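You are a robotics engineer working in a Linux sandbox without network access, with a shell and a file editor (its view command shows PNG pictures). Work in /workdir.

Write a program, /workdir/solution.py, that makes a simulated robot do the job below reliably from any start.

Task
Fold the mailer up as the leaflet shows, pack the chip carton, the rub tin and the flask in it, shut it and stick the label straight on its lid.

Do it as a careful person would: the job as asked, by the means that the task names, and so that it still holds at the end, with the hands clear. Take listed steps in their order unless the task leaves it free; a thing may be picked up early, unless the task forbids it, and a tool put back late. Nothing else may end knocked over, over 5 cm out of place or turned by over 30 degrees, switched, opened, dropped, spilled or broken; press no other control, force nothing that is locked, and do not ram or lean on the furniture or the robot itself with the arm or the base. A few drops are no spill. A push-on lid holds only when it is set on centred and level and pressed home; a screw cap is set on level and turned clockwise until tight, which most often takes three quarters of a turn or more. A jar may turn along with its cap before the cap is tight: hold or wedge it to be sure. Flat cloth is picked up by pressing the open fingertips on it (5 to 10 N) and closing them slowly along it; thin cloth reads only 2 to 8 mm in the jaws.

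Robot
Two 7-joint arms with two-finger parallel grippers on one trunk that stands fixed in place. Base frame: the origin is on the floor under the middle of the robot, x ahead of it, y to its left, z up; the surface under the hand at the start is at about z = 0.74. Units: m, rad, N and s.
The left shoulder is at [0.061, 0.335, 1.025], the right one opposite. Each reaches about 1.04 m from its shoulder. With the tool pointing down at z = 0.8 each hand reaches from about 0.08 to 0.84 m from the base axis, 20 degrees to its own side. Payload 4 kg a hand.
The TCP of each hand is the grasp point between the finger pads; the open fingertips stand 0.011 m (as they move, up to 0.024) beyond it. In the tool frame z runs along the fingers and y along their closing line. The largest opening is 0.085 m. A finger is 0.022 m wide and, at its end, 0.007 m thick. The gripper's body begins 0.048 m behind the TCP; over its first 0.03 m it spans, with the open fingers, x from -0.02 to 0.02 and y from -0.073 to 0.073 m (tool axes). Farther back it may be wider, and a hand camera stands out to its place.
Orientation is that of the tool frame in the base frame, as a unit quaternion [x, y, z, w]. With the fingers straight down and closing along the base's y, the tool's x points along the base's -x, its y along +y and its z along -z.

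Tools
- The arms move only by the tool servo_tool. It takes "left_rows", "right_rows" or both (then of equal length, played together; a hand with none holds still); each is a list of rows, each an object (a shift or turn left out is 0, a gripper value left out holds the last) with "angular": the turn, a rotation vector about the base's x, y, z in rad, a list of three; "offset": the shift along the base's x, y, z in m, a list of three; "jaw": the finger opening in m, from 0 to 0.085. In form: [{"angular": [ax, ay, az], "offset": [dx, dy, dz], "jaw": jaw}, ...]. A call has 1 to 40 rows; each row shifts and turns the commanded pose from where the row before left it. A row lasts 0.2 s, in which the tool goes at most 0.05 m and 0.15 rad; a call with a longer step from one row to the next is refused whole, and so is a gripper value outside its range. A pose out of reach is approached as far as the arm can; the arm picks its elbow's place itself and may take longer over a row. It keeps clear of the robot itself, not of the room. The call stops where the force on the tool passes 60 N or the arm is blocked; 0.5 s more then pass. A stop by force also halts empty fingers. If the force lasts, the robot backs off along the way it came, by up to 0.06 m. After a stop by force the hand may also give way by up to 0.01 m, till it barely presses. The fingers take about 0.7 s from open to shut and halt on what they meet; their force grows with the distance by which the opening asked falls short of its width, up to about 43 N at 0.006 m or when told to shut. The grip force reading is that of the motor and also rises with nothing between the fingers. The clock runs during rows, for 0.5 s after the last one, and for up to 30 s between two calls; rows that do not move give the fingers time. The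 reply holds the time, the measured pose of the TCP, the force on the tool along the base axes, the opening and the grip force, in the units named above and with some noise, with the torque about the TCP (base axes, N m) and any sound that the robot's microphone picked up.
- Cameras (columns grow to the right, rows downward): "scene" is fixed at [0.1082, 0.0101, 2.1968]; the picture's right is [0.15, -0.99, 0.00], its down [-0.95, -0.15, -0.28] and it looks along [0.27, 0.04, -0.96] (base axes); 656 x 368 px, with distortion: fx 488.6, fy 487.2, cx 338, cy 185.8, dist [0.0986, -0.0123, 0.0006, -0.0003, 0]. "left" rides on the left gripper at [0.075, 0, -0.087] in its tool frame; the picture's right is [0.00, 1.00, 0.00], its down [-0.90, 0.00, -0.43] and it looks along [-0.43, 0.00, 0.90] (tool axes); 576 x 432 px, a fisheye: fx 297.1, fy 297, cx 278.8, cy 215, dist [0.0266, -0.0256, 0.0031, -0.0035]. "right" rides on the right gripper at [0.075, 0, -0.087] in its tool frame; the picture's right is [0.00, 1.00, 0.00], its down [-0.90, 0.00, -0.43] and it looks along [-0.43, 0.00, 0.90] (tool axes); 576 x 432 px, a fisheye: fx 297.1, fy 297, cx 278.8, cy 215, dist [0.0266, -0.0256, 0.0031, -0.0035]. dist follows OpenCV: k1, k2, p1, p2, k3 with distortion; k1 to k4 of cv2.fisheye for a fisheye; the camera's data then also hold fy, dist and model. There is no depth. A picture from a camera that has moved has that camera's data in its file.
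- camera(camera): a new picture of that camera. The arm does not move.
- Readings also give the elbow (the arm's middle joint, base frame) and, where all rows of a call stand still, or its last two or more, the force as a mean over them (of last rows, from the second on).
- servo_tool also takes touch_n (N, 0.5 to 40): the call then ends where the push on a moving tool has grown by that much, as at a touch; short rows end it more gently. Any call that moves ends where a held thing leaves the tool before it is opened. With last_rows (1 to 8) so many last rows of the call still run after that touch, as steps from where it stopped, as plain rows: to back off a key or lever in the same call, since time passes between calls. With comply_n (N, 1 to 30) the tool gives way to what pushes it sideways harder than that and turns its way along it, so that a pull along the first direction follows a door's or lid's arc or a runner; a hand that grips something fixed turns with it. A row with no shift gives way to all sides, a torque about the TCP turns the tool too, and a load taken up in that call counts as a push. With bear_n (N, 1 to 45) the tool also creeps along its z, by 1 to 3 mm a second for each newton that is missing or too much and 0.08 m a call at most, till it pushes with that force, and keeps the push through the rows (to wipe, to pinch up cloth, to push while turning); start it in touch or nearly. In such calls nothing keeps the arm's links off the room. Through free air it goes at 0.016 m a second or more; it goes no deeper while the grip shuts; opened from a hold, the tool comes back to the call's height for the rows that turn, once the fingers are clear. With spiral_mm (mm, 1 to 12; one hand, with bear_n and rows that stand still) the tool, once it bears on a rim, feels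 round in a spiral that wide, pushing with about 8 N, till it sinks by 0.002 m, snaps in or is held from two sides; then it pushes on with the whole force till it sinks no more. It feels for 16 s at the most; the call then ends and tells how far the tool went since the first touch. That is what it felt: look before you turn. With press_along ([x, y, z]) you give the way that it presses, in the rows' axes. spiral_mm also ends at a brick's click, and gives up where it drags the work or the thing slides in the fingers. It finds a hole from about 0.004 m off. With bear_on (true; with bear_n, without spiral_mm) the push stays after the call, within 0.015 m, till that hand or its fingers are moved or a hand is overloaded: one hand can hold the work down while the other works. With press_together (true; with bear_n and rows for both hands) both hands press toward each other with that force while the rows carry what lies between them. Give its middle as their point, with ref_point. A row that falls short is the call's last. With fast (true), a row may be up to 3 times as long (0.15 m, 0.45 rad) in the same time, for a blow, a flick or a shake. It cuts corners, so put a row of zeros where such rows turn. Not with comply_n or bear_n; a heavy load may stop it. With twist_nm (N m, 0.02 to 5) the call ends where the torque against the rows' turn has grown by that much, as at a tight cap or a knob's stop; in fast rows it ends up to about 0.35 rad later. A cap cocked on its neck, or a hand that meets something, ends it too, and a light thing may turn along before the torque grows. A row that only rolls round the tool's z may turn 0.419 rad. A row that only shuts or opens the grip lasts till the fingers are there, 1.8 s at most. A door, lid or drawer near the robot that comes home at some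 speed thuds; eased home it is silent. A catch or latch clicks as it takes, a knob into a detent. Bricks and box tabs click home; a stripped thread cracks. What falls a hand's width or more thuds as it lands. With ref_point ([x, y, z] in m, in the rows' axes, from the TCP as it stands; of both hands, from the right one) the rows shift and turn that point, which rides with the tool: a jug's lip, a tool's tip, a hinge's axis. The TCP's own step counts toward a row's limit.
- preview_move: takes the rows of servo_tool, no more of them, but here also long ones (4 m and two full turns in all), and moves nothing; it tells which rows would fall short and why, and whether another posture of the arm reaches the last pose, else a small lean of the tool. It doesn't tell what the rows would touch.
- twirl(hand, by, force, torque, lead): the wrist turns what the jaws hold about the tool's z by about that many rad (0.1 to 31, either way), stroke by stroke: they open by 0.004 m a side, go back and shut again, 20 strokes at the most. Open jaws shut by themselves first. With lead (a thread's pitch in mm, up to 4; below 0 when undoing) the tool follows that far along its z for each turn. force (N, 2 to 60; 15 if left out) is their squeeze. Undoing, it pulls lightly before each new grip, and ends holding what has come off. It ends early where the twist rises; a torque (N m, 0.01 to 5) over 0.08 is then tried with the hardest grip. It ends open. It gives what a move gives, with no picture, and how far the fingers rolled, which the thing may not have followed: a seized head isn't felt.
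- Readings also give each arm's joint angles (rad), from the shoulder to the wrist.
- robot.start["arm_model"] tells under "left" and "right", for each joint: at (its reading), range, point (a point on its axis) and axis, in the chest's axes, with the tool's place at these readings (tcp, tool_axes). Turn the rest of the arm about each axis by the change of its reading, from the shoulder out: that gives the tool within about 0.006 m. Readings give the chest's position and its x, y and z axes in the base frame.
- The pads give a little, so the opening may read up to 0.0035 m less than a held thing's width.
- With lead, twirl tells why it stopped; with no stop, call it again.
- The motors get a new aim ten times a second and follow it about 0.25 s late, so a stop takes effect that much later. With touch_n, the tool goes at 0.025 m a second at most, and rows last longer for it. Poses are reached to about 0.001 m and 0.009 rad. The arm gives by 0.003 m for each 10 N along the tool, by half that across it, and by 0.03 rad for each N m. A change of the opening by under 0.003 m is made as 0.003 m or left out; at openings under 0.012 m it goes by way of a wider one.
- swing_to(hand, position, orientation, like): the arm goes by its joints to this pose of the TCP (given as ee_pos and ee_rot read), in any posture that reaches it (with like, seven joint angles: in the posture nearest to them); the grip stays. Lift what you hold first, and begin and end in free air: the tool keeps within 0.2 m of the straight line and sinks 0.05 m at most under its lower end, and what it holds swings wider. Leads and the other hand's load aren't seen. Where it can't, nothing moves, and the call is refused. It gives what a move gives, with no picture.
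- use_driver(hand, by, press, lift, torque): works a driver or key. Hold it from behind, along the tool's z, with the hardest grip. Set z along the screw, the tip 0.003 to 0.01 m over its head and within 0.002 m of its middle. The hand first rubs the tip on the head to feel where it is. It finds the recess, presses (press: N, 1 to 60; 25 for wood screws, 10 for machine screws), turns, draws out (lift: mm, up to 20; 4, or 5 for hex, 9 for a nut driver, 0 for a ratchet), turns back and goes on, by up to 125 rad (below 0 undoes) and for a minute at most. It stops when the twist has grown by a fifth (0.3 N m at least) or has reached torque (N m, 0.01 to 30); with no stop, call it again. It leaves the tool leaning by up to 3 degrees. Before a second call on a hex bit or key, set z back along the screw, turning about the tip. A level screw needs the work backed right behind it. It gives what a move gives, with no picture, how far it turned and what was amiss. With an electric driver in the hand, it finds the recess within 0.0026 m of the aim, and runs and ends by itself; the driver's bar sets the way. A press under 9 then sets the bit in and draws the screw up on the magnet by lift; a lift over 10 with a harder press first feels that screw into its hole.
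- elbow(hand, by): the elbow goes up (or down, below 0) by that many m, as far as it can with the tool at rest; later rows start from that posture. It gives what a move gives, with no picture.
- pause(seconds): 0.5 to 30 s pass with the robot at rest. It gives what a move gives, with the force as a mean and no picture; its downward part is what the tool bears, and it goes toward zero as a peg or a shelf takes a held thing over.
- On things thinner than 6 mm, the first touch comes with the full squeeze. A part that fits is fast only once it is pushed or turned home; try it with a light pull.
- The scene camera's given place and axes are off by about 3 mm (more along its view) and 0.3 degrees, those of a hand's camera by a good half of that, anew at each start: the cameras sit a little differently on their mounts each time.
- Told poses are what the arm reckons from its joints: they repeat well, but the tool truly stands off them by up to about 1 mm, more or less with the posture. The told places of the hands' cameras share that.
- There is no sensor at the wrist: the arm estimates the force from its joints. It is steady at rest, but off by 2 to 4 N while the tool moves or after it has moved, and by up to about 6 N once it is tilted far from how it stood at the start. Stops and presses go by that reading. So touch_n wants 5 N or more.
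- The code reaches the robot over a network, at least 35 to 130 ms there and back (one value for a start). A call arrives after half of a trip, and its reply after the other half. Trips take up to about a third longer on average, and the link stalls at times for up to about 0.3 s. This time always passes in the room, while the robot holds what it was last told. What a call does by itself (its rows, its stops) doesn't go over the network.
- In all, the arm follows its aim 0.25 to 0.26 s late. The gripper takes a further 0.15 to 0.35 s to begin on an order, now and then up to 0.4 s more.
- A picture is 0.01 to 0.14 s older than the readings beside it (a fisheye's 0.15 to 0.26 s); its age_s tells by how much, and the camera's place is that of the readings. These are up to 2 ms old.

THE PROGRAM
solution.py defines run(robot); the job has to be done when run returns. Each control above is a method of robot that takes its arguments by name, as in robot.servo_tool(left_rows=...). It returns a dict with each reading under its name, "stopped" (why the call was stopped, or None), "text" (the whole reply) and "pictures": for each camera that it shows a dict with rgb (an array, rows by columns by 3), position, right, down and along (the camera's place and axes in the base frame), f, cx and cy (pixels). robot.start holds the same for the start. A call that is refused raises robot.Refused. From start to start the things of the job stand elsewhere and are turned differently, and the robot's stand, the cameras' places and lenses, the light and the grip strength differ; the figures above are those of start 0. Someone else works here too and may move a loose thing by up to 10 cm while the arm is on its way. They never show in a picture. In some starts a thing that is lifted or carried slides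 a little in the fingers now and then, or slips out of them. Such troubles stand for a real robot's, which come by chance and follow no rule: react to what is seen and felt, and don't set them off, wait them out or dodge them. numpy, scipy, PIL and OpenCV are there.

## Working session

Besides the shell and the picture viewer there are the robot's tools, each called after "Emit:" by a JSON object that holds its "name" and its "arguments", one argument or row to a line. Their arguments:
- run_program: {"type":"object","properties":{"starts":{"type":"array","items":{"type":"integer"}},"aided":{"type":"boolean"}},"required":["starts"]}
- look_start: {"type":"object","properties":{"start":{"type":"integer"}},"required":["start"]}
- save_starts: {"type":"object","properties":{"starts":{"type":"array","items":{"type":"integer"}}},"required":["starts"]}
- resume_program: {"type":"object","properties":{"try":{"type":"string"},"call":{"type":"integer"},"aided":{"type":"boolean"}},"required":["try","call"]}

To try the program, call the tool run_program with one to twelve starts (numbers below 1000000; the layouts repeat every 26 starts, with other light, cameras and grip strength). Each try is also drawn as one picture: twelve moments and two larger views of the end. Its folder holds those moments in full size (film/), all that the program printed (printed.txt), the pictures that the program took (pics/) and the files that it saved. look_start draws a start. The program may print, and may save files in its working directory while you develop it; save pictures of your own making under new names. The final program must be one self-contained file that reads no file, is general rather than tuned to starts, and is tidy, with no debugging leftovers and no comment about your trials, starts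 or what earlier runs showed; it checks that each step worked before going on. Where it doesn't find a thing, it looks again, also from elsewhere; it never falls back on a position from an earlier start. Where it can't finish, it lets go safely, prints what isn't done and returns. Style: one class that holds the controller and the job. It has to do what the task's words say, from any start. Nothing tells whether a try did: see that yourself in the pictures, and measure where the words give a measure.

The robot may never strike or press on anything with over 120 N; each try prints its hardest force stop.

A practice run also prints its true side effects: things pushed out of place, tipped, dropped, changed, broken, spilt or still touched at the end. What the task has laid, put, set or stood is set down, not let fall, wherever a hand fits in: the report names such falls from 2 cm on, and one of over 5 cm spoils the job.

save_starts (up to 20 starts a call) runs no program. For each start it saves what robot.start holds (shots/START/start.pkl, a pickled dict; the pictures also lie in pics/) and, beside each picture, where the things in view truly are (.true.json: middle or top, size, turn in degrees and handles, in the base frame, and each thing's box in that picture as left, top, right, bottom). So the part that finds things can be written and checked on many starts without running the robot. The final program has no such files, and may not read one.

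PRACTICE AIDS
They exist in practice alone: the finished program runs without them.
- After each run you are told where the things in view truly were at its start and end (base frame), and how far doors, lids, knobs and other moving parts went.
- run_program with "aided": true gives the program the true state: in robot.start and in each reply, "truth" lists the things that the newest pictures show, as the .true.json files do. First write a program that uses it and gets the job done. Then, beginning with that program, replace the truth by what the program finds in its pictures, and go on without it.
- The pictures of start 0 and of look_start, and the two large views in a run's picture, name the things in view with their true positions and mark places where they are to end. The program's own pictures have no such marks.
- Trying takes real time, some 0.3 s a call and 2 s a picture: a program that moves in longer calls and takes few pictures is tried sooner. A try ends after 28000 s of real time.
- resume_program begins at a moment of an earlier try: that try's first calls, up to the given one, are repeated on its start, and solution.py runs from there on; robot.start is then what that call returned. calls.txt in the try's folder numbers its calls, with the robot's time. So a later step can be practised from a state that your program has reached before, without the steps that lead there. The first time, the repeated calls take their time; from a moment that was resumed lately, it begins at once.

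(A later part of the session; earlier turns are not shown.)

```bash
cd /workdir/dev; cat src/1_model.py src/2_motion.py
```

```text
"""Folds a mailer from its blank, packs three goods in it, shuts it and labels it.

A place is (x, y, yaw) on the table. A hand pose is (fingertip point, tool axes, jaw opening) in
the frame of the thing being worked on, with heights counted from the table. In the mailer's
frame X runs to the right, Y from the front wall toward the lid and Z up. Angles are in degrees,
and a side is -1 for left and 1 for right.
"""
import re

import cv2
import numpy as np
from scipy.spatial.distance import cdist
from scipy.spatial.transform import Rotation

X, Y, Z = np.eye(3)
HANDS = {-1: "left", 1: "right"}
SIDES = {"left": -1, "right": 1}
JOINT_LIMITS = np.array([3.054, 2.199, 3.054, 2.53, 3.054, 2.042, 3.054])
JOINT_MARGINS = np.array([0.2, 0.1, 0.2, 0.06, 0.3, 0.08, 0.3])
OPEN = 0.085
WRIST = 0.3096  # from the TCP back to the wrist
FINGER = np.array([(x, y, z) for x in (-0.011, 0.011) for y, z in ((0, 0), (0.007, 0), (0.012, -0.005))])
FINGERS = np.vstack([FINGER, FINGER * [1, -1, 1]])

TABLE_Z = 0.74
SQUARE = -90.0  # yaw of a mailer whose front wall faces the robot
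CARD = 0.003
LID_HINGE = np.array([0, 0.06, 0.0726])  # once the back wall stands
LID_HEIGHT = 0.074
GOODS = {"chip carton": (0.095, 0.052), "rub tin": (0.091, 0.055), "flask": (0.099, 0.046)}
GOODS_HEIGHT = 0.016
LABEL = (0.092, 0.096)
LABEL_SPOT = np.array([0.025, 0.003, 0])  # on the lid, as the leaflet shows it
FEEDER_HEIGHT = 0.075
FEEDER_OUTLINE = np.array([(-0.06, -0.048, 0), (0.06, -0.048, 0), (0.06, 0.094, 0), (-0.06, 0.094, 0)])
CARRIED = (*GOODS, "label")


def vec(*values):
    return np.array(values, float)


def unit(v):
    return np.asarray(v, float) / np.linalg.norm(v)


def sin(degrees):
    return np.sin(np.radians(degrees))


def cos(degrees):
    return np.cos(np.radians(degrees))


def wrap(degrees):
    return (degrees + 180) % 360 - 180


def span(first, last, step=6):
    return np.linspace(first, last, int(abs(last - first) / step) + 2)


def turn(axis, degrees):
    k = np.array([[0, -axis[2], axis[1]], [axis[2], 0, -axis[0]], [-axis[1], axis[0], 0]])
    return np.eye(3) + sin(degrees) * k + (1 - cos(degrees)) * k @ k


def rotvec(rotation):
    return Rotation.from_matrix(rotation).as_rotvec()


def tool(fingers, camera):
    """Tool axes with the fingers along one direction and the camera toward another."""
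    z = unit(fingers)
    x = unit(camera - z * np.dot(camera, z))
    return np.column_stack([x, np.cross(z, x), z])


def lean(camera, toward_x=0.0, toward_y=0.0):
    """Tool axes pointing down, the wrist leaning toward +X and +Y by the given angles."""
    return tool(-vec(np.tan(np.radians(toward_x)), np.tan(np.radians(toward_y)), 1), camera)


def tip_length(jaw):
    """How far the fingertips stand beyond the TCP."""
    return 0.011 + 0.93 * (np.sqrt(0.0571 ** 2 - (0.0376 - (OPEN - jaw) / 2) ** 2) - 0.043)


def hull(pose):
    """Centres and radii of balls that enclose the gripper, its camera and the wrist."""
    tip, axes, jaw = pose
    end = tip_length(jaw)
    balls = [(0, 0, -0.07, 0.028), (0, 0, -0.11, 0.042), (-0.04, 0, -0.1, 0.024), (0.085, 0, -0.1, 0.024),
             (0, 0, -0.17, 0.048), (0, 0, -0.24, 0.048), (0, 0, -0.31, 0.052)]
    for s in HANDS:
        balls += [(0, s * (jaw / 2 + 0.005), end - back, 0.012) for back in (0.011, 0.029)]
        balls += [(0, s * (0.022 + 0.37 * jaw), -0.04, 0.018), (0, s * (0.036 + 0.2 * jaw), -0.066, 0.021),
                  (0.052, s * 0.024, -0.145, 0.028)]
    balls = np.array(balls)
    return tip + (balls[:, :3] - end * Z) @ axes.T, balls[:, 3]


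def shoulder(hand):
    return vec(0.06, -0.33 * SIDES[hand], 1.025)


def posture(hand, position, axes, swivel):
    """Joint angles that reach a TCP pose with the elbow swivelled outward from the top, if any do."""
    s, upper, fore = SIDES[hand], 0.4208, 0.3143
    wrist = position - WRIST * axes[:, 2] - shoulder(hand)
    reach, along = np.linalg.norm(wrist), unit(wrist)
    if not 0.2 < reach < upper + fore - 0.004:
        return None
    up = unit(Z - along * along[2])
    foot = (upper ** 2 - fore ** 2 + reach ** 2) / (2 * reach)
    elbow = foot * along + np.sqrt(upper ** 2 - foot ** 2) * (cos(swivel) * up + sin(swivel) * s * np.cross(along, up))
    angles, frame = [], np.eye(3)
    for link in (elbow, wrist - elbow, axes[:, 2]):
        x, y, z = frame.T @ unit(link)
        angles += [np.arctan2(y, x), np.arccos(np.clip(z, -1, 1))]
        frame = frame @ Rotation.from_euler("ZY", angles[-2:]).as_matrix()
    x, y, _ = frame.T @ -axes[:, 0]
    return np.r_[angles, np.arctan2(y, x)] * [s, 1, -s, 1, -s, 1, -s]


def put(place, points):
    """Points of a thing at a place, in the base frame."""
    return np.asarray(points) @ turn(Z, place[2]).T + vec(place[0], place[1], TABLE_Z)


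def local(place, points):
    """Points of the base frame, as seen from a thing at a place."""
    return (points - vec(place[0], place[1], TABLE_Z)) @ turn(Z, place[2])


def rectangle(size, middle=(0.0, 0.0), height=0.0):
    return np.array([(middle[0] + a * size[0] / 2, middle[1] + b * size[1] / 2, height)
                     for a, b in ((-1, -1), (1, -1), (1, 1), (-1, 1))])


def rim(outline, step, thickness=CARD):
    """Points round a flat outline: on its underside, on its top and a little farther along it."""
    points, ahead = [], []
    for a, b in zip(outline, np.roll(outline, -1, 0)):
        n = int(np.linalg.norm(b - a) / step) + 1
        points += [a + (b - a) * (i + 0.5) / n for i in range(n)]
        ahead += [0.001 * unit(b - a)] * n
    points = np.array(points)
    return np.array([points, points + thickness * Z, points + ahead])


def filling(outline, step):
    """Points spread over a flat outline."""
    low, high = outline.min(0), outline.max(0)
    grid = [(x, y) for x in np.arange(low[0] + step / 3, high[0], step)
            for y in np.arange(low[1] + step / 3, high[1], step)]
    contour = outline[:, :2].astype(np.float32)
    inside = [(x, y, low[2]) for x, y in grid if cv2.pointPolygonTest(contour, (x, y), False) >= 0]
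    return np.array(inside).reshape(-1, 3)


def blank_panels():
    """name: (parent, point on the crease, direction away from it, outline) in the flat blank."""
    def whole(half):
        return np.array([(u, v, 0) for u, v in half] + [(-u, v, 0) for u, v in half[::-1]])

    def part(points, s, t=1):
        return np.array([(s * u, t * v, 0) for u, v in points])

    def strip(s, inner, outer, inner_half, outer_half):
        return part([(inner, -inner_half), (outer, -outer_half), (outer, outer_half), (inner, inner_half)], s)

    ear = [(0.095, 0.1275), (0.125, 0.125), (0.149, 0.112), (0.149, 0.066), (0.145, 0.062), (0.095, 0.062)]
    wing = [(0.087, 0.132), (0.107, 0.138), (0.127, 0.154), (0.148, 0.181), (0.148, 0.216), (0.087, 0.237)]
    tuck = [(0.0817, 0.2446), (0.0817, 0.29), (0.076, 0.302), (0.064, 0.3085)]
    panels = {"base": (None, None, None, whole([(0.0983, -0.059), (0.0983, 0.059)])),
              "front wall": ("base", -0.059 * Y, -Y, whole([(0.096, -0.059), (0.096, -0.1298)])),
              "back wall": ("base", 0.059 * Y, Y, whole([(0.096, 0.059), (0.096, 0.1301)])),
              "lid": ("back wall", 0.1301 * Y, Y, whole([(0.088, 0.1301), (0.088, 0.2446)])),
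              "tuck": ("lid", 0.2446 * Y, Y, whole(tuck))}
    for s, side in HANDS.items():
        out = s * X
        panels[f"{side} front ear"] = "front wall", 0.095 * out, out, part(ear, s, -1)
        panels[f"{side} back ear"] = "back wall", 0.095 * out, out, part(ear, s)
        panels[f"{side} outer wall"] = "base", 0.0983 * out, out, strip(s, 0.0983, 0.1693, 0.0603, 0.0603)
        panels[f"{side} wall top"] = f"{side} outer wall", 0.1693 * out, out, strip(s, 0.1693, 0.1762, 0.0603, 0.0563)
        panels[f"{side} inner wall"] = f"{side} wall top", 0.1762 * out, out, strip(s, 0.1762, 0.2445, 0.0563, 0.053)
        panels[f"{side} wing"] = "lid", 0.087 * out, out, part(wing, s)
    return panels


PANELS = blank_panels()
OUTLINES = {name: panel[3] for name, panel in PANELS.items()}
RIMS = {name: rim(outline, 0.007) for name, outline in OUTLINES.items()}
FILLINGS = {name: filling(outline, 0.015) for name, outline in OUTLINES.items()}
HINGES = list(PANELS)[1:]


def fold(bends):
    """name: (rotation, shift) that takes each panel from the flat blank to where the bends put it."""
    moves = {"base": (np.eye(3), np.zeros(3))}
    for name in HINGES:
        parent, crease, away, _ = PANELS[name]
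        rotation, shift = moves[parent]
        pivot = crease + CARD / 2 * Z
        bend = turn(vec(away[1], -away[0], 0), bends[name])
        moves[name] = rotation @ bend, shift + rotation @ (pivot - bend @ pivot)
    return moves


def folded(points, place, bends):
    """The points given for each panel, in the base frame, as a list by panel."""
    return [put(place, points[name] @ rotation.T + shift) for name, (rotation, shift) in fold(bends).items()]


def project(view, points):
    """Pixels at which a hand camera's fisheye shows the points."""
    x, y, z = np.moveaxis((points - view["position"]) @ view["axes"], -1, 0)
    radius = np.hypot(x, y) + 1e-12
    angle = np.minimum(np.arctan2(radius, z), 1.4)
    scale = angle * np.polyval(np.r_[view["dist"][::-1], 1], angle ** 2) / radius
    return np.stack([view["f"] * x * scale + view["cx"], view["fy"] * y * scale + view["cy"]], -1)


def silhouette(view, rims):
    """The pixels of a view that panels with these rims cover."""
    mask = np.zeros(view["valid"].shape, np.uint8)
    pixels = np.round(project(view, np.hstack(rims)[:2]) * 8).astype(np.int32)
    for panel in np.split(pixels, np.cumsum([r.shape[1] for r in rims])[:-1], axis=1):
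        for face in panel:
            cv2.fillPoly(mask, [np.ascontiguousarray(face)], 1, shift=3)
    return mask > 0


def remount(view, error):
    """The view from a camera that is off its told place by a shift and a turn in its own axes."""
    return dict(view, position=view["position"] + view["axes"] @ error[:3],
                axes=view["axes"] @ Rotation.from_rotvec(error[3:]).as_matrix())


def ramp(values, low, high):
    return np.clip((values - low) / (high - low), 0, 1)


def tints(rgb):
    """Lightness, redness and yellowness of colours that are relative to the table's."""
    red, green, blue = np.moveaxis(np.log(np.maximum(rgb, 0.01)), -1, 0)
    return rgb[..., 1], red - green, green - blue


def sample(image, pixels):
    flat = pixels.reshape(-1, 2).astype(np.float32)
    padded = np.resize(flat, (len(flat) // 512 + 1, 512, 2))
    values = cv2.remap(image.astype(np.float32), padded, None, cv2.INTER_LINEAR)
    return values.reshape(-1, *image.shape[2:])[:len(flat)].reshape(pixels.shape[:-1] + image.shape[2:])


def grid(low, high, step, height=0.0):
    """Base frame points of a level map; its rows run along x and its columns along y."""
    xs, ys = np.meshgrid(np.arange(low[0], high[0], step), np.arange(low[1], high[1], step), indexing="ij")
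    return np.dstack([xs, ys, np.full(xs.shape, TABLE_Z + height)])


def paint(cells, outlines):
    """Which cells of a map lie within any of the outlines."""
    step = cells[1, 0, 0] - cells[0, 0, 0]
    mask = np.zeros(cells.shape[:2], np.uint8)
    for outline in outlines:
        corners = (outline[:, :2] - cells[0, 0, :2])[:, ::-1] / step
        cv2.fillPoly(mask, [np.round(corners * 16).astype(np.int32)], 1, shift=4)
    return mask > 0


def distance(cells, mask):
    """How far each cell of a map is from the masked ones."""
    return cv2.distanceTransform((~mask).astype(np.uint8), cv2.DIST_L2, 5) * (cells[1, 0, 0] - cells[0, 0, 0])


def match(cells, evidence, outlines, band, yaws):
    """For each cell, the best score and yaw of a shape with evidence in it and none just around it."""
    step = cells[1, 0, 0] - cells[0, 0, 0]
    size = step * np.ceil((max(np.linalg.norm(outline, axis=1).max() for outline in outlines) + band) / step)
    stencil = grid((-size, -size), (size + step / 2, size + step / 2), step)
    scores = []
    for yaw in yaws:
        inside = paint(stencil, [put((0, 0, yaw), outline) for outline in outlines])
        around = (distance(stencil, inside) <= band) & ~inside
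        kernel = inside / inside.sum() - 0.6 * around / around.sum()
        scores.append(cv2.filter2D(evidence.astype(np.float32), -1, kernel, borderType=cv2.BORDER_CONSTANT))
    return np.max(scores, 0), np.asarray(yaws)[np.argmax(scores, 0)]


class MailerPacker:
    """The controller and the job."""

    def __init__(self, robot):
        self.robot = robot
        self.now = robot.start
        self.sounds = ""
        self.frame = np.zeros(3)
        self.aim = {hand: self.measured(hand) for hand in SIDES}
        self.jaw = {hand: self.now[hand + "_opening"] for hand in SIDES}
        self.task = dict.fromkeys(SIDES)  # what each hand presses or holds
        self.mounts = {hand: np.zeros(6) for hand in SIDES}
        self.mount_information = np.diag(np.tile([0.002] * 3 + [0.0035] * 3, 2) ** -2.0)
        self.table_colour = {hand: np.full(3, 190.0) for hand in SIDES}
        self.front = self.left = self.back = None
        self.box = self.label = None
        self.goods = {}
        self.packed = []
        self.skew = None  # how the label is held
        self.laid = False
        self.bends = dict.fromkeys(HINGES, 0.0)
        self.loose = set()  # hinges whose bend has to be measured

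    # The arms' state, in the working frame unless the base frame is named

    def measured(self, hand):
        """The TCP's position and axes in the base frame."""
        return np.array(self.now[hand + "_ee_pos"]), Rotation.from_quat(self.now[hand + "_ee_rot"]).as_matrix()

    def to_base(self, pose):
        """The TCP's position and axes in the base frame for a hand pose."""
        tip, axes, jaw = pose
        return put(self.frame, tip - axes[:, 2] * tip_length(jaw)), turn(Z, self.frame[2]) @ axes

    def from_base(self, position, axes, jaw):
        return local(self.frame, position + axes[:, 2] * tip_length(jaw)), turn(Z, -self.frame[2]) @ axes, jaw

    def here(self, hand):
        return self.from_base(*self.aim[hand], self.jaw[hand])

    def tip(self, hand):
        return self.from_base(*self.measured(hand), min(self.now[hand + "_opening"], OPEN))[0]

    def force(self, hand):
        return turn(Z, -self.frame[2]) @ self.now[hand + "_contact_force"]

    def arm(self, hand):
        """Balls round a hand and its forearm, in the base frame."""
        position, axes = self.measured(hand)
        centres, radii = hull((position + axes[:, 2] * tip_length(self.jaw[hand]), axes, self.jaw[hand]))
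        forearm = np.linspace(position - WRIST * axes[:, 2], self.now[hand + "_elbow"], 6)
        return np.vstack([centres, forearm]), np.r_[radii, [0.055] * 6]

    def kinematics(self, hand, angles):
        """The TCP's position and axes, the Jacobian and the joints' points, in the base frame."""
        model = self.robot.start["arm_model"][hand]
        rotation, shift = np.eye(3), np.array(self.now["chest position"])
        points, axes = [], []
        for zero, point, axis, angle in zip(model["at"], model["point"], model["axis"], angles):
            points.append(rotation @ point + shift)
            axes.append(rotation @ axis)
            rotation = rotation @ turn(unit(axis), np.degrees(angle - zero))
            shift = points[-1] - rotation @ point
        position = rotation @ model["tcp"] + shift
        jacobian = np.hstack([np.cross(axes, position - np.array(points)), axes]).T
        return position, rotation @ np.transpose(model["tool_axes"]), jacobian, points

    def strain(self, hand, path, angles=None):
        """How far following a path would take the arm toward its limits; near zero if it is easy."""
        angles = np.array(self.now[hand + "_joint angles"] if angles is None else angles)
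        excess, swivels, bent = np.zeros(7), [], []
        for goal, goal_axes in map(self.to_base, path):
            for _ in range(12):
                position, axes, jacobian, points = self.kinematics(hand, angles)
                error = np.r_[goal - position, rotvec(goal_axes @ axes.T)]
                if abs(error).max() < 0.004:
                    break
                step = jacobian.T @ np.linalg.solve(jacobian @ jacobian.T + 1e-4 * np.eye(6), error)
                angles = angles + step / max(1, abs(step).max() / 0.25)
            along, elbow = unit(points[5] - shoulder(hand)), points[3] - shoulder(hand)
            up = unit(Z - along * along[2])
            swivels.append(np.degrees(np.arctan2(SIDES[hand] * elbow @ np.cross(along, up), elbow @ up)))
            excess = np.maximum(excess, abs(angles) - JOINT_LIMITS + JOINT_MARGINS)
            bent.append(angles[3])
        return excess.sum() + max(0, 0.3 - min(bent)) + max(0, -22 - min(swivels), max(swivels) - 68) / 60

    # Moving

    def note(self, reply):
        self.now = reply
        self.sounds += " ".join(re.findall("heard:.*", reply["text"]))

    def pause(self, seconds):
        self.note(self.robot.pause(seconds=seconds))

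    def sync(self, hand):
        """Takes the aim to be where the hand is."""
        self.aim[hand] = self.measured(hand)[0], self.aim[hand][1]

    def waypoints(self, hand, path, speed, spin):
        """A path cut into steps of one row each, as TCP positions, axes and openings in the base frame."""
        points = [(*self.aim[hand], self.jaw[hand])]
        for pose in path:
            (start, axes, jaw), (goal, goal_axes) = points[-1], self.to_base(pose)
            twist = rotvec(goal_axes @ axes.T)
            rows = int(max(np.linalg.norm(goal - start) / speed, np.linalg.norm(twist) / spin) / 0.2 - 1e-6) + 1
            points += [(start + t * (goal - start), Rotation.from_rotvec(t * twist).as_matrix() @ axes,
                        jaw + t * (pose[2] - jaw)) for t in np.arange(1, rows + 1) / rows]
        return points[1:]

    def move(self, paths, speed=0.22, spin=0.7, touch=None):
        """Takes hands along paths. Returns whether a touch ended it; any other stop is an error."""
        queues = {hand: self.waypoints(hand, path, speed, spin) for hand, path in paths.items()}
        length = max(map(len, queues.values()))
        queues = {hand: queue + queue[-1:] * (length - len(queue)) for hand, queue in queues.items()}
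        done = 0
        while done < length:
            call = {"touch_n": touch} if touch else {}
            for hand, queue in queues.items():
                rows = call[hand + "_rows"] = []
                for position, axes, jaw in queue[done:done + 40]:
                    offset, twist = position - self.aim[hand][0], rotvec(axes @ self.aim[hand][1].T)
                    offset /= max(1, np.linalg.norm(offset) / 0.049)
                    twist /= max(1, np.linalg.norm(twist) / 0.149)
                    rows.append({"offset": offset.tolist(), "angular": twist.tolist(), "jaw": min(max(jaw, 0), OPEN)})
                    self.aim[hand] = (self.aim[hand][0] + offset,
                                      Rotation.from_rotvec(twist).as_matrix() @ self.aim[hand][1])
                    self.jaw[hand] = rows[-1]["jaw"]
            self.note(self.robot.servo_tool(**call))
            stop = self.now["stopped"] or ("a pose is out of reach" if "out of reach" in self.now["text"] else "")
            if not stop:
                done += 40
                continue
            for hand in SIDES:
                self.aim[hand] = self.measured(hand)
            if "as much as was asked" in stop:
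                return True
            if "left the tool" not in stop or any(self.task[hand] in CARRIED for hand in paths):
                raise RuntimeError(stop)
            done += int(re.search(r"row (\d+)", stop).group(1))
            done = min(done, length - 1)
        return False

    def run(self, hand, path, speed=0.22, **options):
        return self.move({hand: path}, speed, **options)

    def shift(self, hand, by, speed=0.22, **options):
        tip, axes, jaw = self.here(hand)
        return self.run(hand, [(tip + by, axes, jaw)], speed, **options)

    def grip(self, hand, jaw):
        self.note(self.robot.servo_tool(**{hand + "_rows": [{"jaw": jaw}]}))
        self.jaw[hand] = jaw

    def swing(self, hand, pose, angles):
        position, axes = self.to_base(pose)
        self.note(self.robot.swing_to(hand=hand, position=position.tolist(), like=angles.tolist(),
                                      orientation=Rotation.from_matrix(axes).as_quat().tolist()))
        self.aim[hand] = self.measured(hand) if self.now["stopped"] else (position, axes)

    def obstacles(self, hand):
        """Balls round all that a hand has to keep clear of."""
        groups = [self.arm(HANDS[-SIDES[hand]])]
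        if self.box is not None:
            groups.append((np.vstack(folded(FILLINGS, self.box, self.bends)), 0.005))
        if self.label is not None:
            top = filling(FEEDER_OUTLINE, 0.02)
            groups.append((put(self.label, np.vstack([top + z * Z for z in (0.03, FEEDER_HEIGHT - 0.012)])), 0.015))
        if self.back is not None:
            wall = [(self.back + 0.04 + 0.2 * z, y, TABLE_Z + z)
                    for y in np.arange(-0.45, 0.7, 0.04) for z in np.arange(0, 0.3, 0.04)]
            groups.append((np.array(wall), 0.035))
        return (local(self.frame, np.vstack([centres for centres, _ in groups])),
                np.concatenate([np.broadcast_to(radii, len(centres)) for centres, radii in groups]))

    @staticmethod
    def crowding(path, obstacles):
        """How close a hand on a path comes to the obstacles; zero if it stays well clear."""
        total, last = 0, path[0][0]
        for tip, axes, jaw in path:
            for point in np.linspace(last, tip, int(np.linalg.norm(tip - last) / 0.03) + 2)[1:]:
                centres, radii = hull((point, axes, jaw))
                gap = (cdist(centres, obstacles[0]) - radii[:, None] - obstacles[1]).min()
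                total += 0.1 * max(0, 1 - gap / 0.02) ** 2
            last = tip
        return total

    def routes(self, hand, start, goal, top):
        """Ways up, across and down, with the wrist rolling either way, and how long each is."""
        across = np.cross(start[1][:, 2], goal[1][:, 2]) + 1e-9
        tilt = np.degrees(np.arctan2(np.linalg.norm(across), start[1][:, 2] @ goal[1][:, 2]))
        left_over = (turn(unit(across), tilt) @ start[1]).T @ goal[1]
        short = np.degrees(np.arctan2(left_over[1, 0], left_over[0, 0]))
        higher = [] if self.task[hand] in GOODS else [z for z in (0.14, 0.2, 0.28) if z > top + 0.02]
        for height in [top] + higher:
            first, last = (np.r_[pose[0][:2], max(pose[0][2], height)] for pose in (start, goal))
            detours = [0 * Y] + [turn(Z, -self.frame[2]) @ d for d in (-0.09 * X, -0.1 * SIDES[hand] * Y)]
            for detour in detours:
                length = np.linalg.norm(last - first) + 2 * np.linalg.norm(detour)
                for roll in (short, short - np.copysign(360, short)):
                    steps = int(max(np.hypot(roll, tilt) / 16, length / 0.088)) + 1
                    path = [(first + t * (last - first) + sin(180 * t) * detour,
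                             turn(unit(across), t * tilt) @ start[1] @ turn(Z, t * roll), goal[2] if t else start[2])
                            for t in np.linspace(0, 1, steps + 1)]
                    yield [start] + path + [goal], 0.1 * (length + 2 * height) + abs(roll) / 20000

    def best_route(self, hand, start, goal, top, then, angles=None):
        """The clearest and easiest route, and its strain together with the path that is to follow."""
        obstacles = self.obstacles(hand)
        ranked = sorted(((length + self.crowding(path, obstacles), path)
                         for path, length in self.routes(hand, start, goal, top)), key=lambda entry: entry[0])
        least, best = np.inf, None
        for cost, path in ranked[:8]:
            if cost >= least or cost > ranked[0][0] + 0.3:
                break
            strain = self.strain(hand, path + then, angles)
            if cost + strain < least:
                least, best = cost + strain, (path[1:], strain)
        return best

    def plan(self, hand, goal, top, then):
        """The least strain on the way to a pose and along the path to follow, and any swing that it takes."""
        then = list(then)[::2]
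        least, choice = self.best_route(hand, self.here(hand), goal, top, then)[1], None
        if least > 0.05 and self.task[hand] is None:
            spot = local(self.frame, vec(0.42, -0.36 * SIDES[hand], TABLE_Z + 0.3))
            bar = least - 0.04
            for swivel in (25, 40, 10, 55, -5):
                for roll in (0, 60, -60):
                    rest = spot, turn(Z, roll) @ tool(-Z, goal[1][:, 0] + 0.001 * X), self.jaw[hand]
                    angles = posture(hand, *self.to_base(rest), swivel)
                    if bar > 0.005 and (abs(angles) < JOINT_LIMITS - 0.1).all():
                        trial = self.best_route(hand, rest, goal, top, then, angles)[1]
                        if trial < bar:
                            least, bar, choice = trial, trial - 0.01, (rest, angles)
        return least, choice

    def travel(self, hand, goal, top=0.1, then=()):
        """Goes to a pose through free air, in a posture that also suits the path to follow."""
        tip, axes, jaw = self.here(hand)
        if np.linalg.norm(tip - goal[0]) < 0.001 and abs(axes - goal[1]).max() < 0.01 and jaw == goal[2]:
            return
        swing = self.plan(hand, goal, top, then)[1]
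        if swing:
            self.rise(hand, swing[0][0])
            self.swing(hand, *swing)
        path = self.best_route(hand, self.here(hand), goal, top, list(then)[::2])[0]
        self.run(hand, path, 0.12 if self.task[hand] else 0.22)
        if np.linalg.norm(self.measured(hand)[0] - self.aim[hand][0]) > 0.003:
            self.sync(hand)

    def rise(self, hand, spot):
        """Goes up toward a spot as far as the arm's present posture allows."""
        tip, axes, jaw = self.here(hand)
        goals = [(point, rolled, jaw) for point in (spot, np.r_[tip[:2], spot[2]])
                 for rolled in (tool(-Z, axes[:, 0] + 0.001 * X), axes)]
        routes = [self.best_route(hand, (tip, axes, jaw), goal, 0.14, []) for goal in goals]
        self.run(hand, min(routes, key=lambda route: max(route[1], 0.05))[0])

    def bear(self, hand, wanted, zero):
        """Steps the aim until the force on the tool is the wanted one."""
        for _ in range(2):
            lack = wanted - (self.force(hand) - zero)
            if abs(lack).max() < 2.5:
                break
            self.shift(hand, -np.clip(lack * [0.0005, 0.0006, 0.00055], -0.012, 0.012), 0.06)

    def let_go(self, hand):
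        """Ends whatever a hand presses or holds, and draws it back."""
        task, self.task[hand] = self.task[hand], None
        if task == "press":
            _, axes, jaw = self.here(hand)
            self.run(hand, [(self.tip(hand) + rise * Z, axes, jaw) for rise in (0.002, 0.05)])
            self.sync(hand)
        elif task is not None:
            self.grip(hand, min(OPEN, self.now[hand + "_opening"] + (0.014 if task in GOODS else 0.027)))
            self.shift(hand, -0.06 * self.here(hand)[1][:, 2])
```

```bash
cd /workdir/dev; cat src/3_sight.py src/4_look.py
```

```text
    # Seeing

    def view(self, hand):
        """A picture from a hand's camera, its colours relative to the table's and the robot masked out."""
        self.pause(0.5)
        picture = self.robot.camera(camera=hand)["pictures"][hand]
        view = {key: np.array(picture[key]) for key in ("f", "fy", "cx", "cy", "dist", "position")}
        view.update(hand=hand, axes=np.column_stack([picture["right"], picture["down"], picture["along"]]))
        view = remount(view, self.mounts[hand])
        rgb = picture["rgb"].astype(np.float32) + 4
        rows, columns = np.indices(rgb.shape[:2])
        across, down = (columns - view["cx"]) / view["f"], (rows - view["cy"]) / view["f"]
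        valid = down < 0.05
        if self.now[hand + "_opening"] > 0.07:
            valid = (down < 0.11) | ((abs(across) < 3.2 * self.now[hand + "_opening"]) & (down < 0.53))
        valid = (valid & (np.hypot(across, down) < 0.96)).astype(np.uint8)
        for centre, radius in zip(*self.arm(HANDS[-SIDES[hand]])):
            ray = centre - view["position"]
            if unit(ray) @ view["axes"][:, 2] > 0.2:
                size = 1.3 * view["f"] * radius / np.linalg.norm(ray)
                cv2.circle(valid, project(view, centre).astype(int).tolist(), int(size) + 2, 0, -1)
        view["valid"] = valid > 0
        pixels = project(view, grid((0.4, -0.5), (0.72, 0.5), 0.012)).reshape(-1, 2)
        colours = sample(rgb, pixels)[sample(valid, pixels) > 0.99]
        colours = colours[colours[:, 0] < 1.3 * colours[:, 1]]
        if len(colours) > 150:
            self.table_colour[hand] = np.median(colours[colours[:, 1] > 0.6 * np.percentile(colours[:, 1], 80)], 0)
        view["rgb"] = rgb / self.table_colour[hand]
        view["light"], view["redness"], _ = tints(cv2.GaussianBlur(view["rgb"], (0, 0), 0.8))
        return view

    @staticmethod
    def mosaic(views, cells):
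        """The colours at the cells of a map, mostly from the nearest view, and which cells were seen."""
        colours, weights = 0, 0
        for view in views:
            pixels = project(view, cells)
            weight = (sample(view["valid"], pixels) > 0.99) / np.linalg.norm(cells - view["position"], axis=-1) ** 10
            colours, weights = colours + weight[..., None] * sample(view["rgb"], pixels), weights + weight
        return (colours + 1e-9) / (weights[..., None] + 1e-9), weights > 0

    @staticmethod
    def edges(view, rims, image, inside, outside, reach):
        """Pairs the rim points on a model's silhouette with the nearest edges of the image.

        Returns the points' indices, the edges' pixels and normals, and how many points were tried.
        """
        low, high, ahead = project(view, np.hstack(rims))
        normal = (ahead - low)[:, ::-1] * [1, -1]
        normal /= np.linalg.norm(normal, axis=1, keepdims=True) + 1e-9
        mask, middle = silhouette(view, rims), (low + high) / 2
        sense = np.round(sample(mask, middle - 4 * normal) - sample(mask, middle + 4 * normal))
        normal *= sense[:, None]
        face = (((high - low) * normal).sum(1) > 0).astype(int)
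        pixel = np.where(face[:, None], high, low)
        tried = np.flatnonzero((sense != 0) & (sample(mask, pixel + 1.5 * normal) < 0.5)
                               & (sample(view["valid"], pixel + 4 * normal) > 0.99)
                               & (sample(view["valid"], pixel - 4 * normal) > 0.99))
        steps = np.arange(-reach, reach + 0.1, 0.5)
        line = pixel[tried, None] + steps[:, None] * normal[tried, None]
        out = normal[tried, None]
        drop = sample(image, line - 1.2 * out) - sample(image, line + 1.2 * out)
        proper = (sample(inside, line - 3 * out) > 0.5) & (sample(outside, line + 3 * out) > 0.5)
        best = np.argmax(drop * proper * (1 - 0.3 * abs(steps) / reach), 1)
        peak = drop[np.arange(len(best)), best]
        found = proper[np.arange(len(best)), best] & (peak > 0.06) & (abs(steps[best]) < reach)
        weight = np.maximum(drop - 0.6 * peak[:, None], 0) * (abs(steps - steps[best, None]) < 2.6)
        offset = (weight @ steps) / (weight.sum(1) + 1e-9)
        kept = tried[found]
        return (face[kept], kept), pixel[kept] + offset[found, None] * normal[kept], normal[kept], len(tried)

    def align(self, views, images, model, guess, spread, calibrate=False):
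        """Fits the values of a model, which gives rims, to the edges in views.

        Returns the values, their uncertainty and the share of the silhouette that lies on edges.
        With calibrate, the cameras' mounting errors are fitted too, and kept.
        """
        n = len(guess)
        first = np.r_[guess, np.zeros(12 * calibrate)]
        prior = np.diag(1 / np.r_[spread, np.ones(12 * calibrate)] ** 2)
        if calibrate:
            prior[n:, n:] = self.mount_information
        nudges = np.diag(np.r_[spread, np.full(12 * calibrate, 0.002)] * 0.01)

        def cameras(values):
            errors = dict(zip(SIDES, values[n:].reshape(2, -1)))
            return [remount(view, errors[view["hand"]]) for view in views] if calibrate else views

        def misses(values, pairs):
            points = np.hstack(model(values[:n]))
            return np.concatenate([((project(view, points[index]) - pixel) * normal).sum(1)
                                   for view, (index, pixel, normal, _) in zip(cameras(values), pairs)])

        values = first.copy()
        for reach in (10, 7, 5, 4, 4):
            rims = model(values[:n])
            pairs = [self.edges(view, rims, *image, reach) for view, image in zip(cameras(values), images)]
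            miss = misses(values, pairs)
            slopes = np.array([(misses(values + d, pairs) - miss) / d.sum() for d in nudges]).T
            step = np.zeros(len(values))
            for _ in range(6):
                weighted = slopes.T * 0.5 / (1 + ((miss + slopes @ step) / (0.25 * reach)) ** 2) ** 2
                information = weighted @ slopes + prior
                step = -np.linalg.solve(information, weighted @ miss + prior @ (values - first))
            values += step
        covariance = np.linalg.inv(information)
        share = np.sum(abs(miss + slopes @ step) < 1.5) / max(sum(pair[3] for pair in pairs), 30)
        if calibrate and share > 0.6:
            self.mount_information = np.linalg.inv(covariance[n:, n:])
            for hand, error in zip(SIDES, values[n:].reshape(2, -1)):
                self.mounts[hand] += error
            views[:] = cameras(values)
        return values[:n], np.sqrt(np.diag(covariance))[:n], share

    def fit_mailer(self, views, place, known, loose, calibrate=False):
        """Finds the mailer near a place and the known bends; loose says by how much each named bend may be off.

        Returns its place, its bends, the share of its outline that the views bear out, and a misfit
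        by which fits to the same views can be ranked.
        """
        def bends(values):
            return {**known, **dict(zip(loose, values[3:]))}

        def model(values):
            return folded(RIMS, values[:3], bends(values))

        def mismatch(values):
            rims = model(values)
            gain = sum(v[silhouette(view, rims)].sum() for view, v in zip(views, votes))
            return -gain + 25 * np.abs((values - guess) / spread).sum()

        votes = [view["valid"] * ((view["redness"] > 0.35) - 1.0 * (view["redness"] < 0.2) * (view["light"] > 0.3))
                 for view in views]
        guess = np.r_[place, [known[name] for name in loose]]
        spread = np.r_[0.02, 0.02, 8, list(loose.values())]
        values, least = guess, mismatch(guess)
        for scale in (2, 1, 0.5, 0.25, 0.12):
            for _ in range(8):
                before = least
                for step in np.diag(spread * scale):
                    for trial in (values + step, values - step):
                        if (cost := mismatch(trial)) < least:
                            values, least = trial, cost
                            break
                if least == before:
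                    break
        images = [(view["rgb"][..., 0] - view["rgb"][..., 1], view["redness"] > 0.35,
                   (view["redness"] < 0.25) & (view["light"] > 0.3)) for view in views]
        values, doubt, share = self.align(views, images, model, values, np.minimum(spread, 10), calibrate)
        sure = max(doubt[:2]) < 0.0015 and doubt[2] < 0.8
        return vec(*values[:2], wrap(values[2])), bends(values), share * sure, mismatch(values)

    def find_blank(self, views):
        cells = grid((0.05, -0.55), (1.0, 0.55), 0.006)
        redness = tints(self.mosaic(views, cells)[0])[1]
        scores, yaws = match(cells, redness > 0.35, list(OUTLINES.values()), 0.03, range(-180, 180, 5))
        best = np.unravel_index(scores.argmax(), scores.shape)
        place, _, share, _ = self.fit_mailer(views, vec(*cells[best][:2], yaws[best]), self.bends, {}, calibrate=True)
        if share > 0.6:
            self.box = place

    def find_table(self, views):
        """The table's front and left edges, and how far back it is free of the leaflet."""
        def steps(cells, axis):
            colours, seen = self.mosaic(views, cells)
            rise = cv2.Sobel(np.log(colours[..., 1] + 0.05), cv2.CV_64F, axis, 1 - axis)
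            bare = cv2.erode((seen & (tints(colours)[1] < 0.2)).astype(np.uint8), np.ones((5, 5)))
            return (abs(rise) > 0.3) * bare, bare

        def edge(cells, axis, outward):
            stepped, bare = steps(cells, axis)
            share = stepped.sum(1 - axis) / np.maximum(bare.sum(1 - axis), 40)
            places = np.take(cells[..., axis], 0, 1 - axis)[share >= min(0.55, share.max())]
            return outward * (np.min(outward * places) + 0.002)

        self.front = edge(grid((0.12, -0.5), (0.48, 0.5), 0.004), 0, -1)
        self.left = edge(grid((self.front + 0.02, 0.4), (self.front + 0.45, 0.8), 0.004), 1, 1)
        cells = grid((self.front + 0.42, -0.4), (self.front + 0.62, 0.4), 0.004)
        lines = cv2.HoughLinesP(steps(cells, 0)[0], 1, np.pi / 180, 45, minLineLength=55, maxLineGap=3)
        self.back = cells[-1 if lines is None else lines[:, 0, 1::2].min(), 0, 0]

    def find_goods(self, views, names):
        """Notes the places of those of the named goods that the views show, and returns their names."""
        rims = folded(RIMS, self.box, self.bends)
        views = [dict(view, valid=view["valid"] & ~silhouette(view, rims)) for view in views]
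        cells = grid((self.front - 0.05, -0.1), (self.back + 0.03, self.left + 0.05), 0.0025, GOODS_HEIGHT - 0.004)
        colours, seen = self.mosaic(views, cells)
        light, redness, yellowness = tints(cv2.GaussianBlur(colours, (0, 0), 0.7))
        cream = ramp(redness + yellowness, 0.035, 0.075) * ramp(light, 0.45, 0.65) * ramp(redness, 0.4, 0.2)
        dark = np.maximum(ramp(light, 0.65, 0.5), ramp(yellowness, 0.25, 0.45))
        dark *= ramp(redness, 0.65, 0.45) * ramp(redness + yellowness, -0.12, -0.04)
        red = ramp(redness, 0.07, 0.18).astype(np.float32)
        ringed = cv2.morphologyEx(red, cv2.MORPH_CLOSE, cv2.getStructuringElement(cv2.MORPH_ELLIPSE, (19, 19)))
        ringed *= ramp(cv2.blur((ringed - red) * ramp(light, 0.45, 0.65), (15, 15)), 0.02, 0.1)
        looks = {"chip carton": (cream, GOODS["chip carton"], 0.55), "rub tin": (dark, GOODS["rub tin"], 0.55),
                 "flask": (ringed, (0.078, GOODS["flask"][1]), 0.7)}
        on_table = (cells[..., 0] > self.front) & (cells[..., 0] < self.back - 0.015) & (cells[..., 1] < self.left)
        found = []
        for name in names:
            evidence, size, least = looks[name]
            scores, yaws = match(cells, evidence * seen, [rectangle(size)], 0.014, range(0, 180, 3))
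            best = np.unravel_index((scores * on_table).argmax(), scores.shape)
            place = vec(*cells[best][:2], yaws[best])
            if scores[best] > least and seen[paint(cells, [put(place, rectangle(GOODS[name]))])].mean() > 0.88:
                self.goods[name] = self.with_cap(views, place) if name == "flask" else place
                found.append(name)
        return found

    def with_cap(self, views, place):
        """The middle of the flask together with its cap, given the middle of its body."""
        def contrast(end):
            patch = grid((0.046, -0.016), (0.056, 0.0161), 0.001, -TABLE_Z + GOODS_HEIGHT / 2) * [end, 1, 1]
            colours, seen = self.mosaic(views, put(place, patch))
            across = np.diff(cv2.GaussianBlur(colours, (0, 0), 1), axis=1) * (seen[:, 1:] & seen[:, :-1])[..., None]
            return abs(across.mean(0)).sum()

        return np.r_[put(place, 0.009 * max((-1, 1), key=contrast) * X)[:2], place[2]]

    def find_label(self, views):
        """Notes the place of the label on its feeder, its Y pointing away from the end that overhangs."""
        cells = grid((self.front - 0.08, -0.7), (self.back + 0.03, 0.05), 0.003, FEEDER_HEIGHT)
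        colours, seen = self.mosaic(views, cells)
        light, redness, yellowness = tints(colours)
        slate = seen * ramp(light, 0.65, 0.5) * ramp(redness + yellowness, -0.08, -0.2)
        paper = seen * ramp(light, 0.6, 0.8)
        frame = [rectangle((0.12, 0.044), (0, 0.072))] + [rectangle((0.012, 0.074), (s * 0.053, 0.013)) for s in HANDS]
        scores, turned = match(cells, slate, frame, 0.006, range(-180, 180, 4))
        scores += 0.5 * match(cells, paper, [rectangle((0.085, 0.085))], 0.006, [0])[0]
        best = np.unravel_index(scores.argmax(), scores.shape)
        images = [(view["rgb"][..., 1], view["light"] > 0.7, view["light"] < 0.6) for view in views]
        sheet = rim(rectangle(LABEL, height=FEEDER_HEIGHT), 0.003, 0)
        sheet = sheet[:, sheet[0, :, 1] > -0.022]
        place, _, share = self.align(views, images, lambda values: [put(values, sheet)],
                                     vec(*cells[best][:2], turned[best]), vec(0.01, 0.01, 8))
        if scores[best] > 0.6 and share > 0.5:
            self.label = place
        return scores[best] > 0.6 and share > 0.5

    # Looking round

    def aloft(self, x, y, height, axes, jaw=OPEN):
        """A hand pose that is given by the base frame's x, y and axes."""
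        return local(self.frame, vec(x, y, TABLE_Z + height)), turn(Z, -self.frame[2]) @ axes, jaw

    def post(self, hand, near=False):
        """Takes a hand to where it sees the mailer: near it, or aside and out of the other's way."""
        s = SIDES[hand]
        x = np.clip(self.box[0] - 0.02, 0.38, 0.56)
        axes = turn(Z, SQUARE) @ (lean(turn(Z, 35 * s) @ -Y, 6 * s) if near else lean(s * X, 28 * s))
        pose = self.aloft(x, self.box[1] - s * (0.14 if near else 0.29), 0.2, axes)
        tip, now, jaw = self.here(hand)
        if np.linalg.norm(tip - pose[0]) > 0.025 or abs(now - pose[1]).max() > 0.1 or jaw < OPEN:
            self.travel(hand, pose, 0.14)

    def survey(self):
        """Looks the whole table over with both hands."""
        for hand, y in (("right", -0.4), ("left", 0.42)):
            self.unwind(hand, self.aloft(0.5, y, 0.31, lean(np.sign(y) * Y)))
        views = []
        for x in (0.52, 0.42, 0.6):
            for stations in ((("left", 0.48, Y), ("right", -0.1, Y)), (("right", -0.4, -Y), ("left", 0.17, -Y))):
                for hand, y, camera in stations:
                    self.travel(hand, self.aloft(x, y, 0.31, lean(camera)), 0.25)
                views += [self.view(hand) for hand in SIDES]
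            self.find_table(views)
            if self.box is None:
                self.find_blank(views)
            if self.box is not None:
                self.find_goods(views, GOODS)
                self.find_label(views)
            if self.label is not None and len(self.goods) == len(GOODS):
                break
        if self.box is None:
            raise RuntimeError("the blank isn't to be seen")

    def unwind(self, hand, pose):
        """Swings an arm into an easy posture at a pose."""
        for swivel in (20, 0, 40):
            try:
                return self.swing(hand, pose, posture(hand, *self.to_base(pose), swivel))
            except self.robot.Refused:
                continue
        return self.travel(hand, pose, 0.25)

    def look(self, hand, *outcomes):
        """Measures the mailer's place and bends; outcomes are the bends that the last step may have left."""
        hoped, other = outcomes[0] if outcomes else {}, HANDS[-SIDES[hand]]
        self.loose |= set(hoped)
        spreads = {name: 16 if name in hoped else 4 for name in HINGES if name in self.loose}
        before, views = dict(self.bends), []
        self.bends.update(hoped)
        for near, far in ((hand, other), (other, hand)):
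            free = [h for h in (far, near) if self.task[h] is None]
            for h in free:
                self.post(h, h == near)
            views += [self.view(h) for h in free]
            fits = [self.fit_mailer(views, self.box, {**before, **bends}, spreads, calibrate=not any(before.values()) and not hoped)
                    for bends in (*outcomes, {})]
            place, bends, share, _ = min(fits, key=lambda fit: fit[3] + 150 * (fit[2] <= 0.6))
            if share > 0.6:
                self.box, self.bends, self.frame = place, bends, place
                return views
        self.bends = before
        raise RuntimeError("the mailer doesn't look as it should")

    @staticmethod
    def moved(before, after):
        return np.linalg.norm((after - before)[:2]) > 0.012 or abs(wrap(after[2] - before[2])) > 4

    def watch(self, *hands):
        """Checks from where the hands are that nobody has moved the mailer since it was measured."""
        place, _, share, _ = self.fit_mailer([self.view(hand) for hand in hands], self.box, self.bends, {})
        if share > 0.5 and self.moved(self.box, place):
            self.box = place
            raise RuntimeError("the mailer has been moved")

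    def search(self, hand, spots, find):
        """Looks down from one spot after another until find is satisfied."""
        for x, y, camera in spots:
            self.travel(hand, self.aloft(x, y, 0.27, lean(camera)), 0.2)
            if find([self.view(hand)]):
                return True
        return False
```

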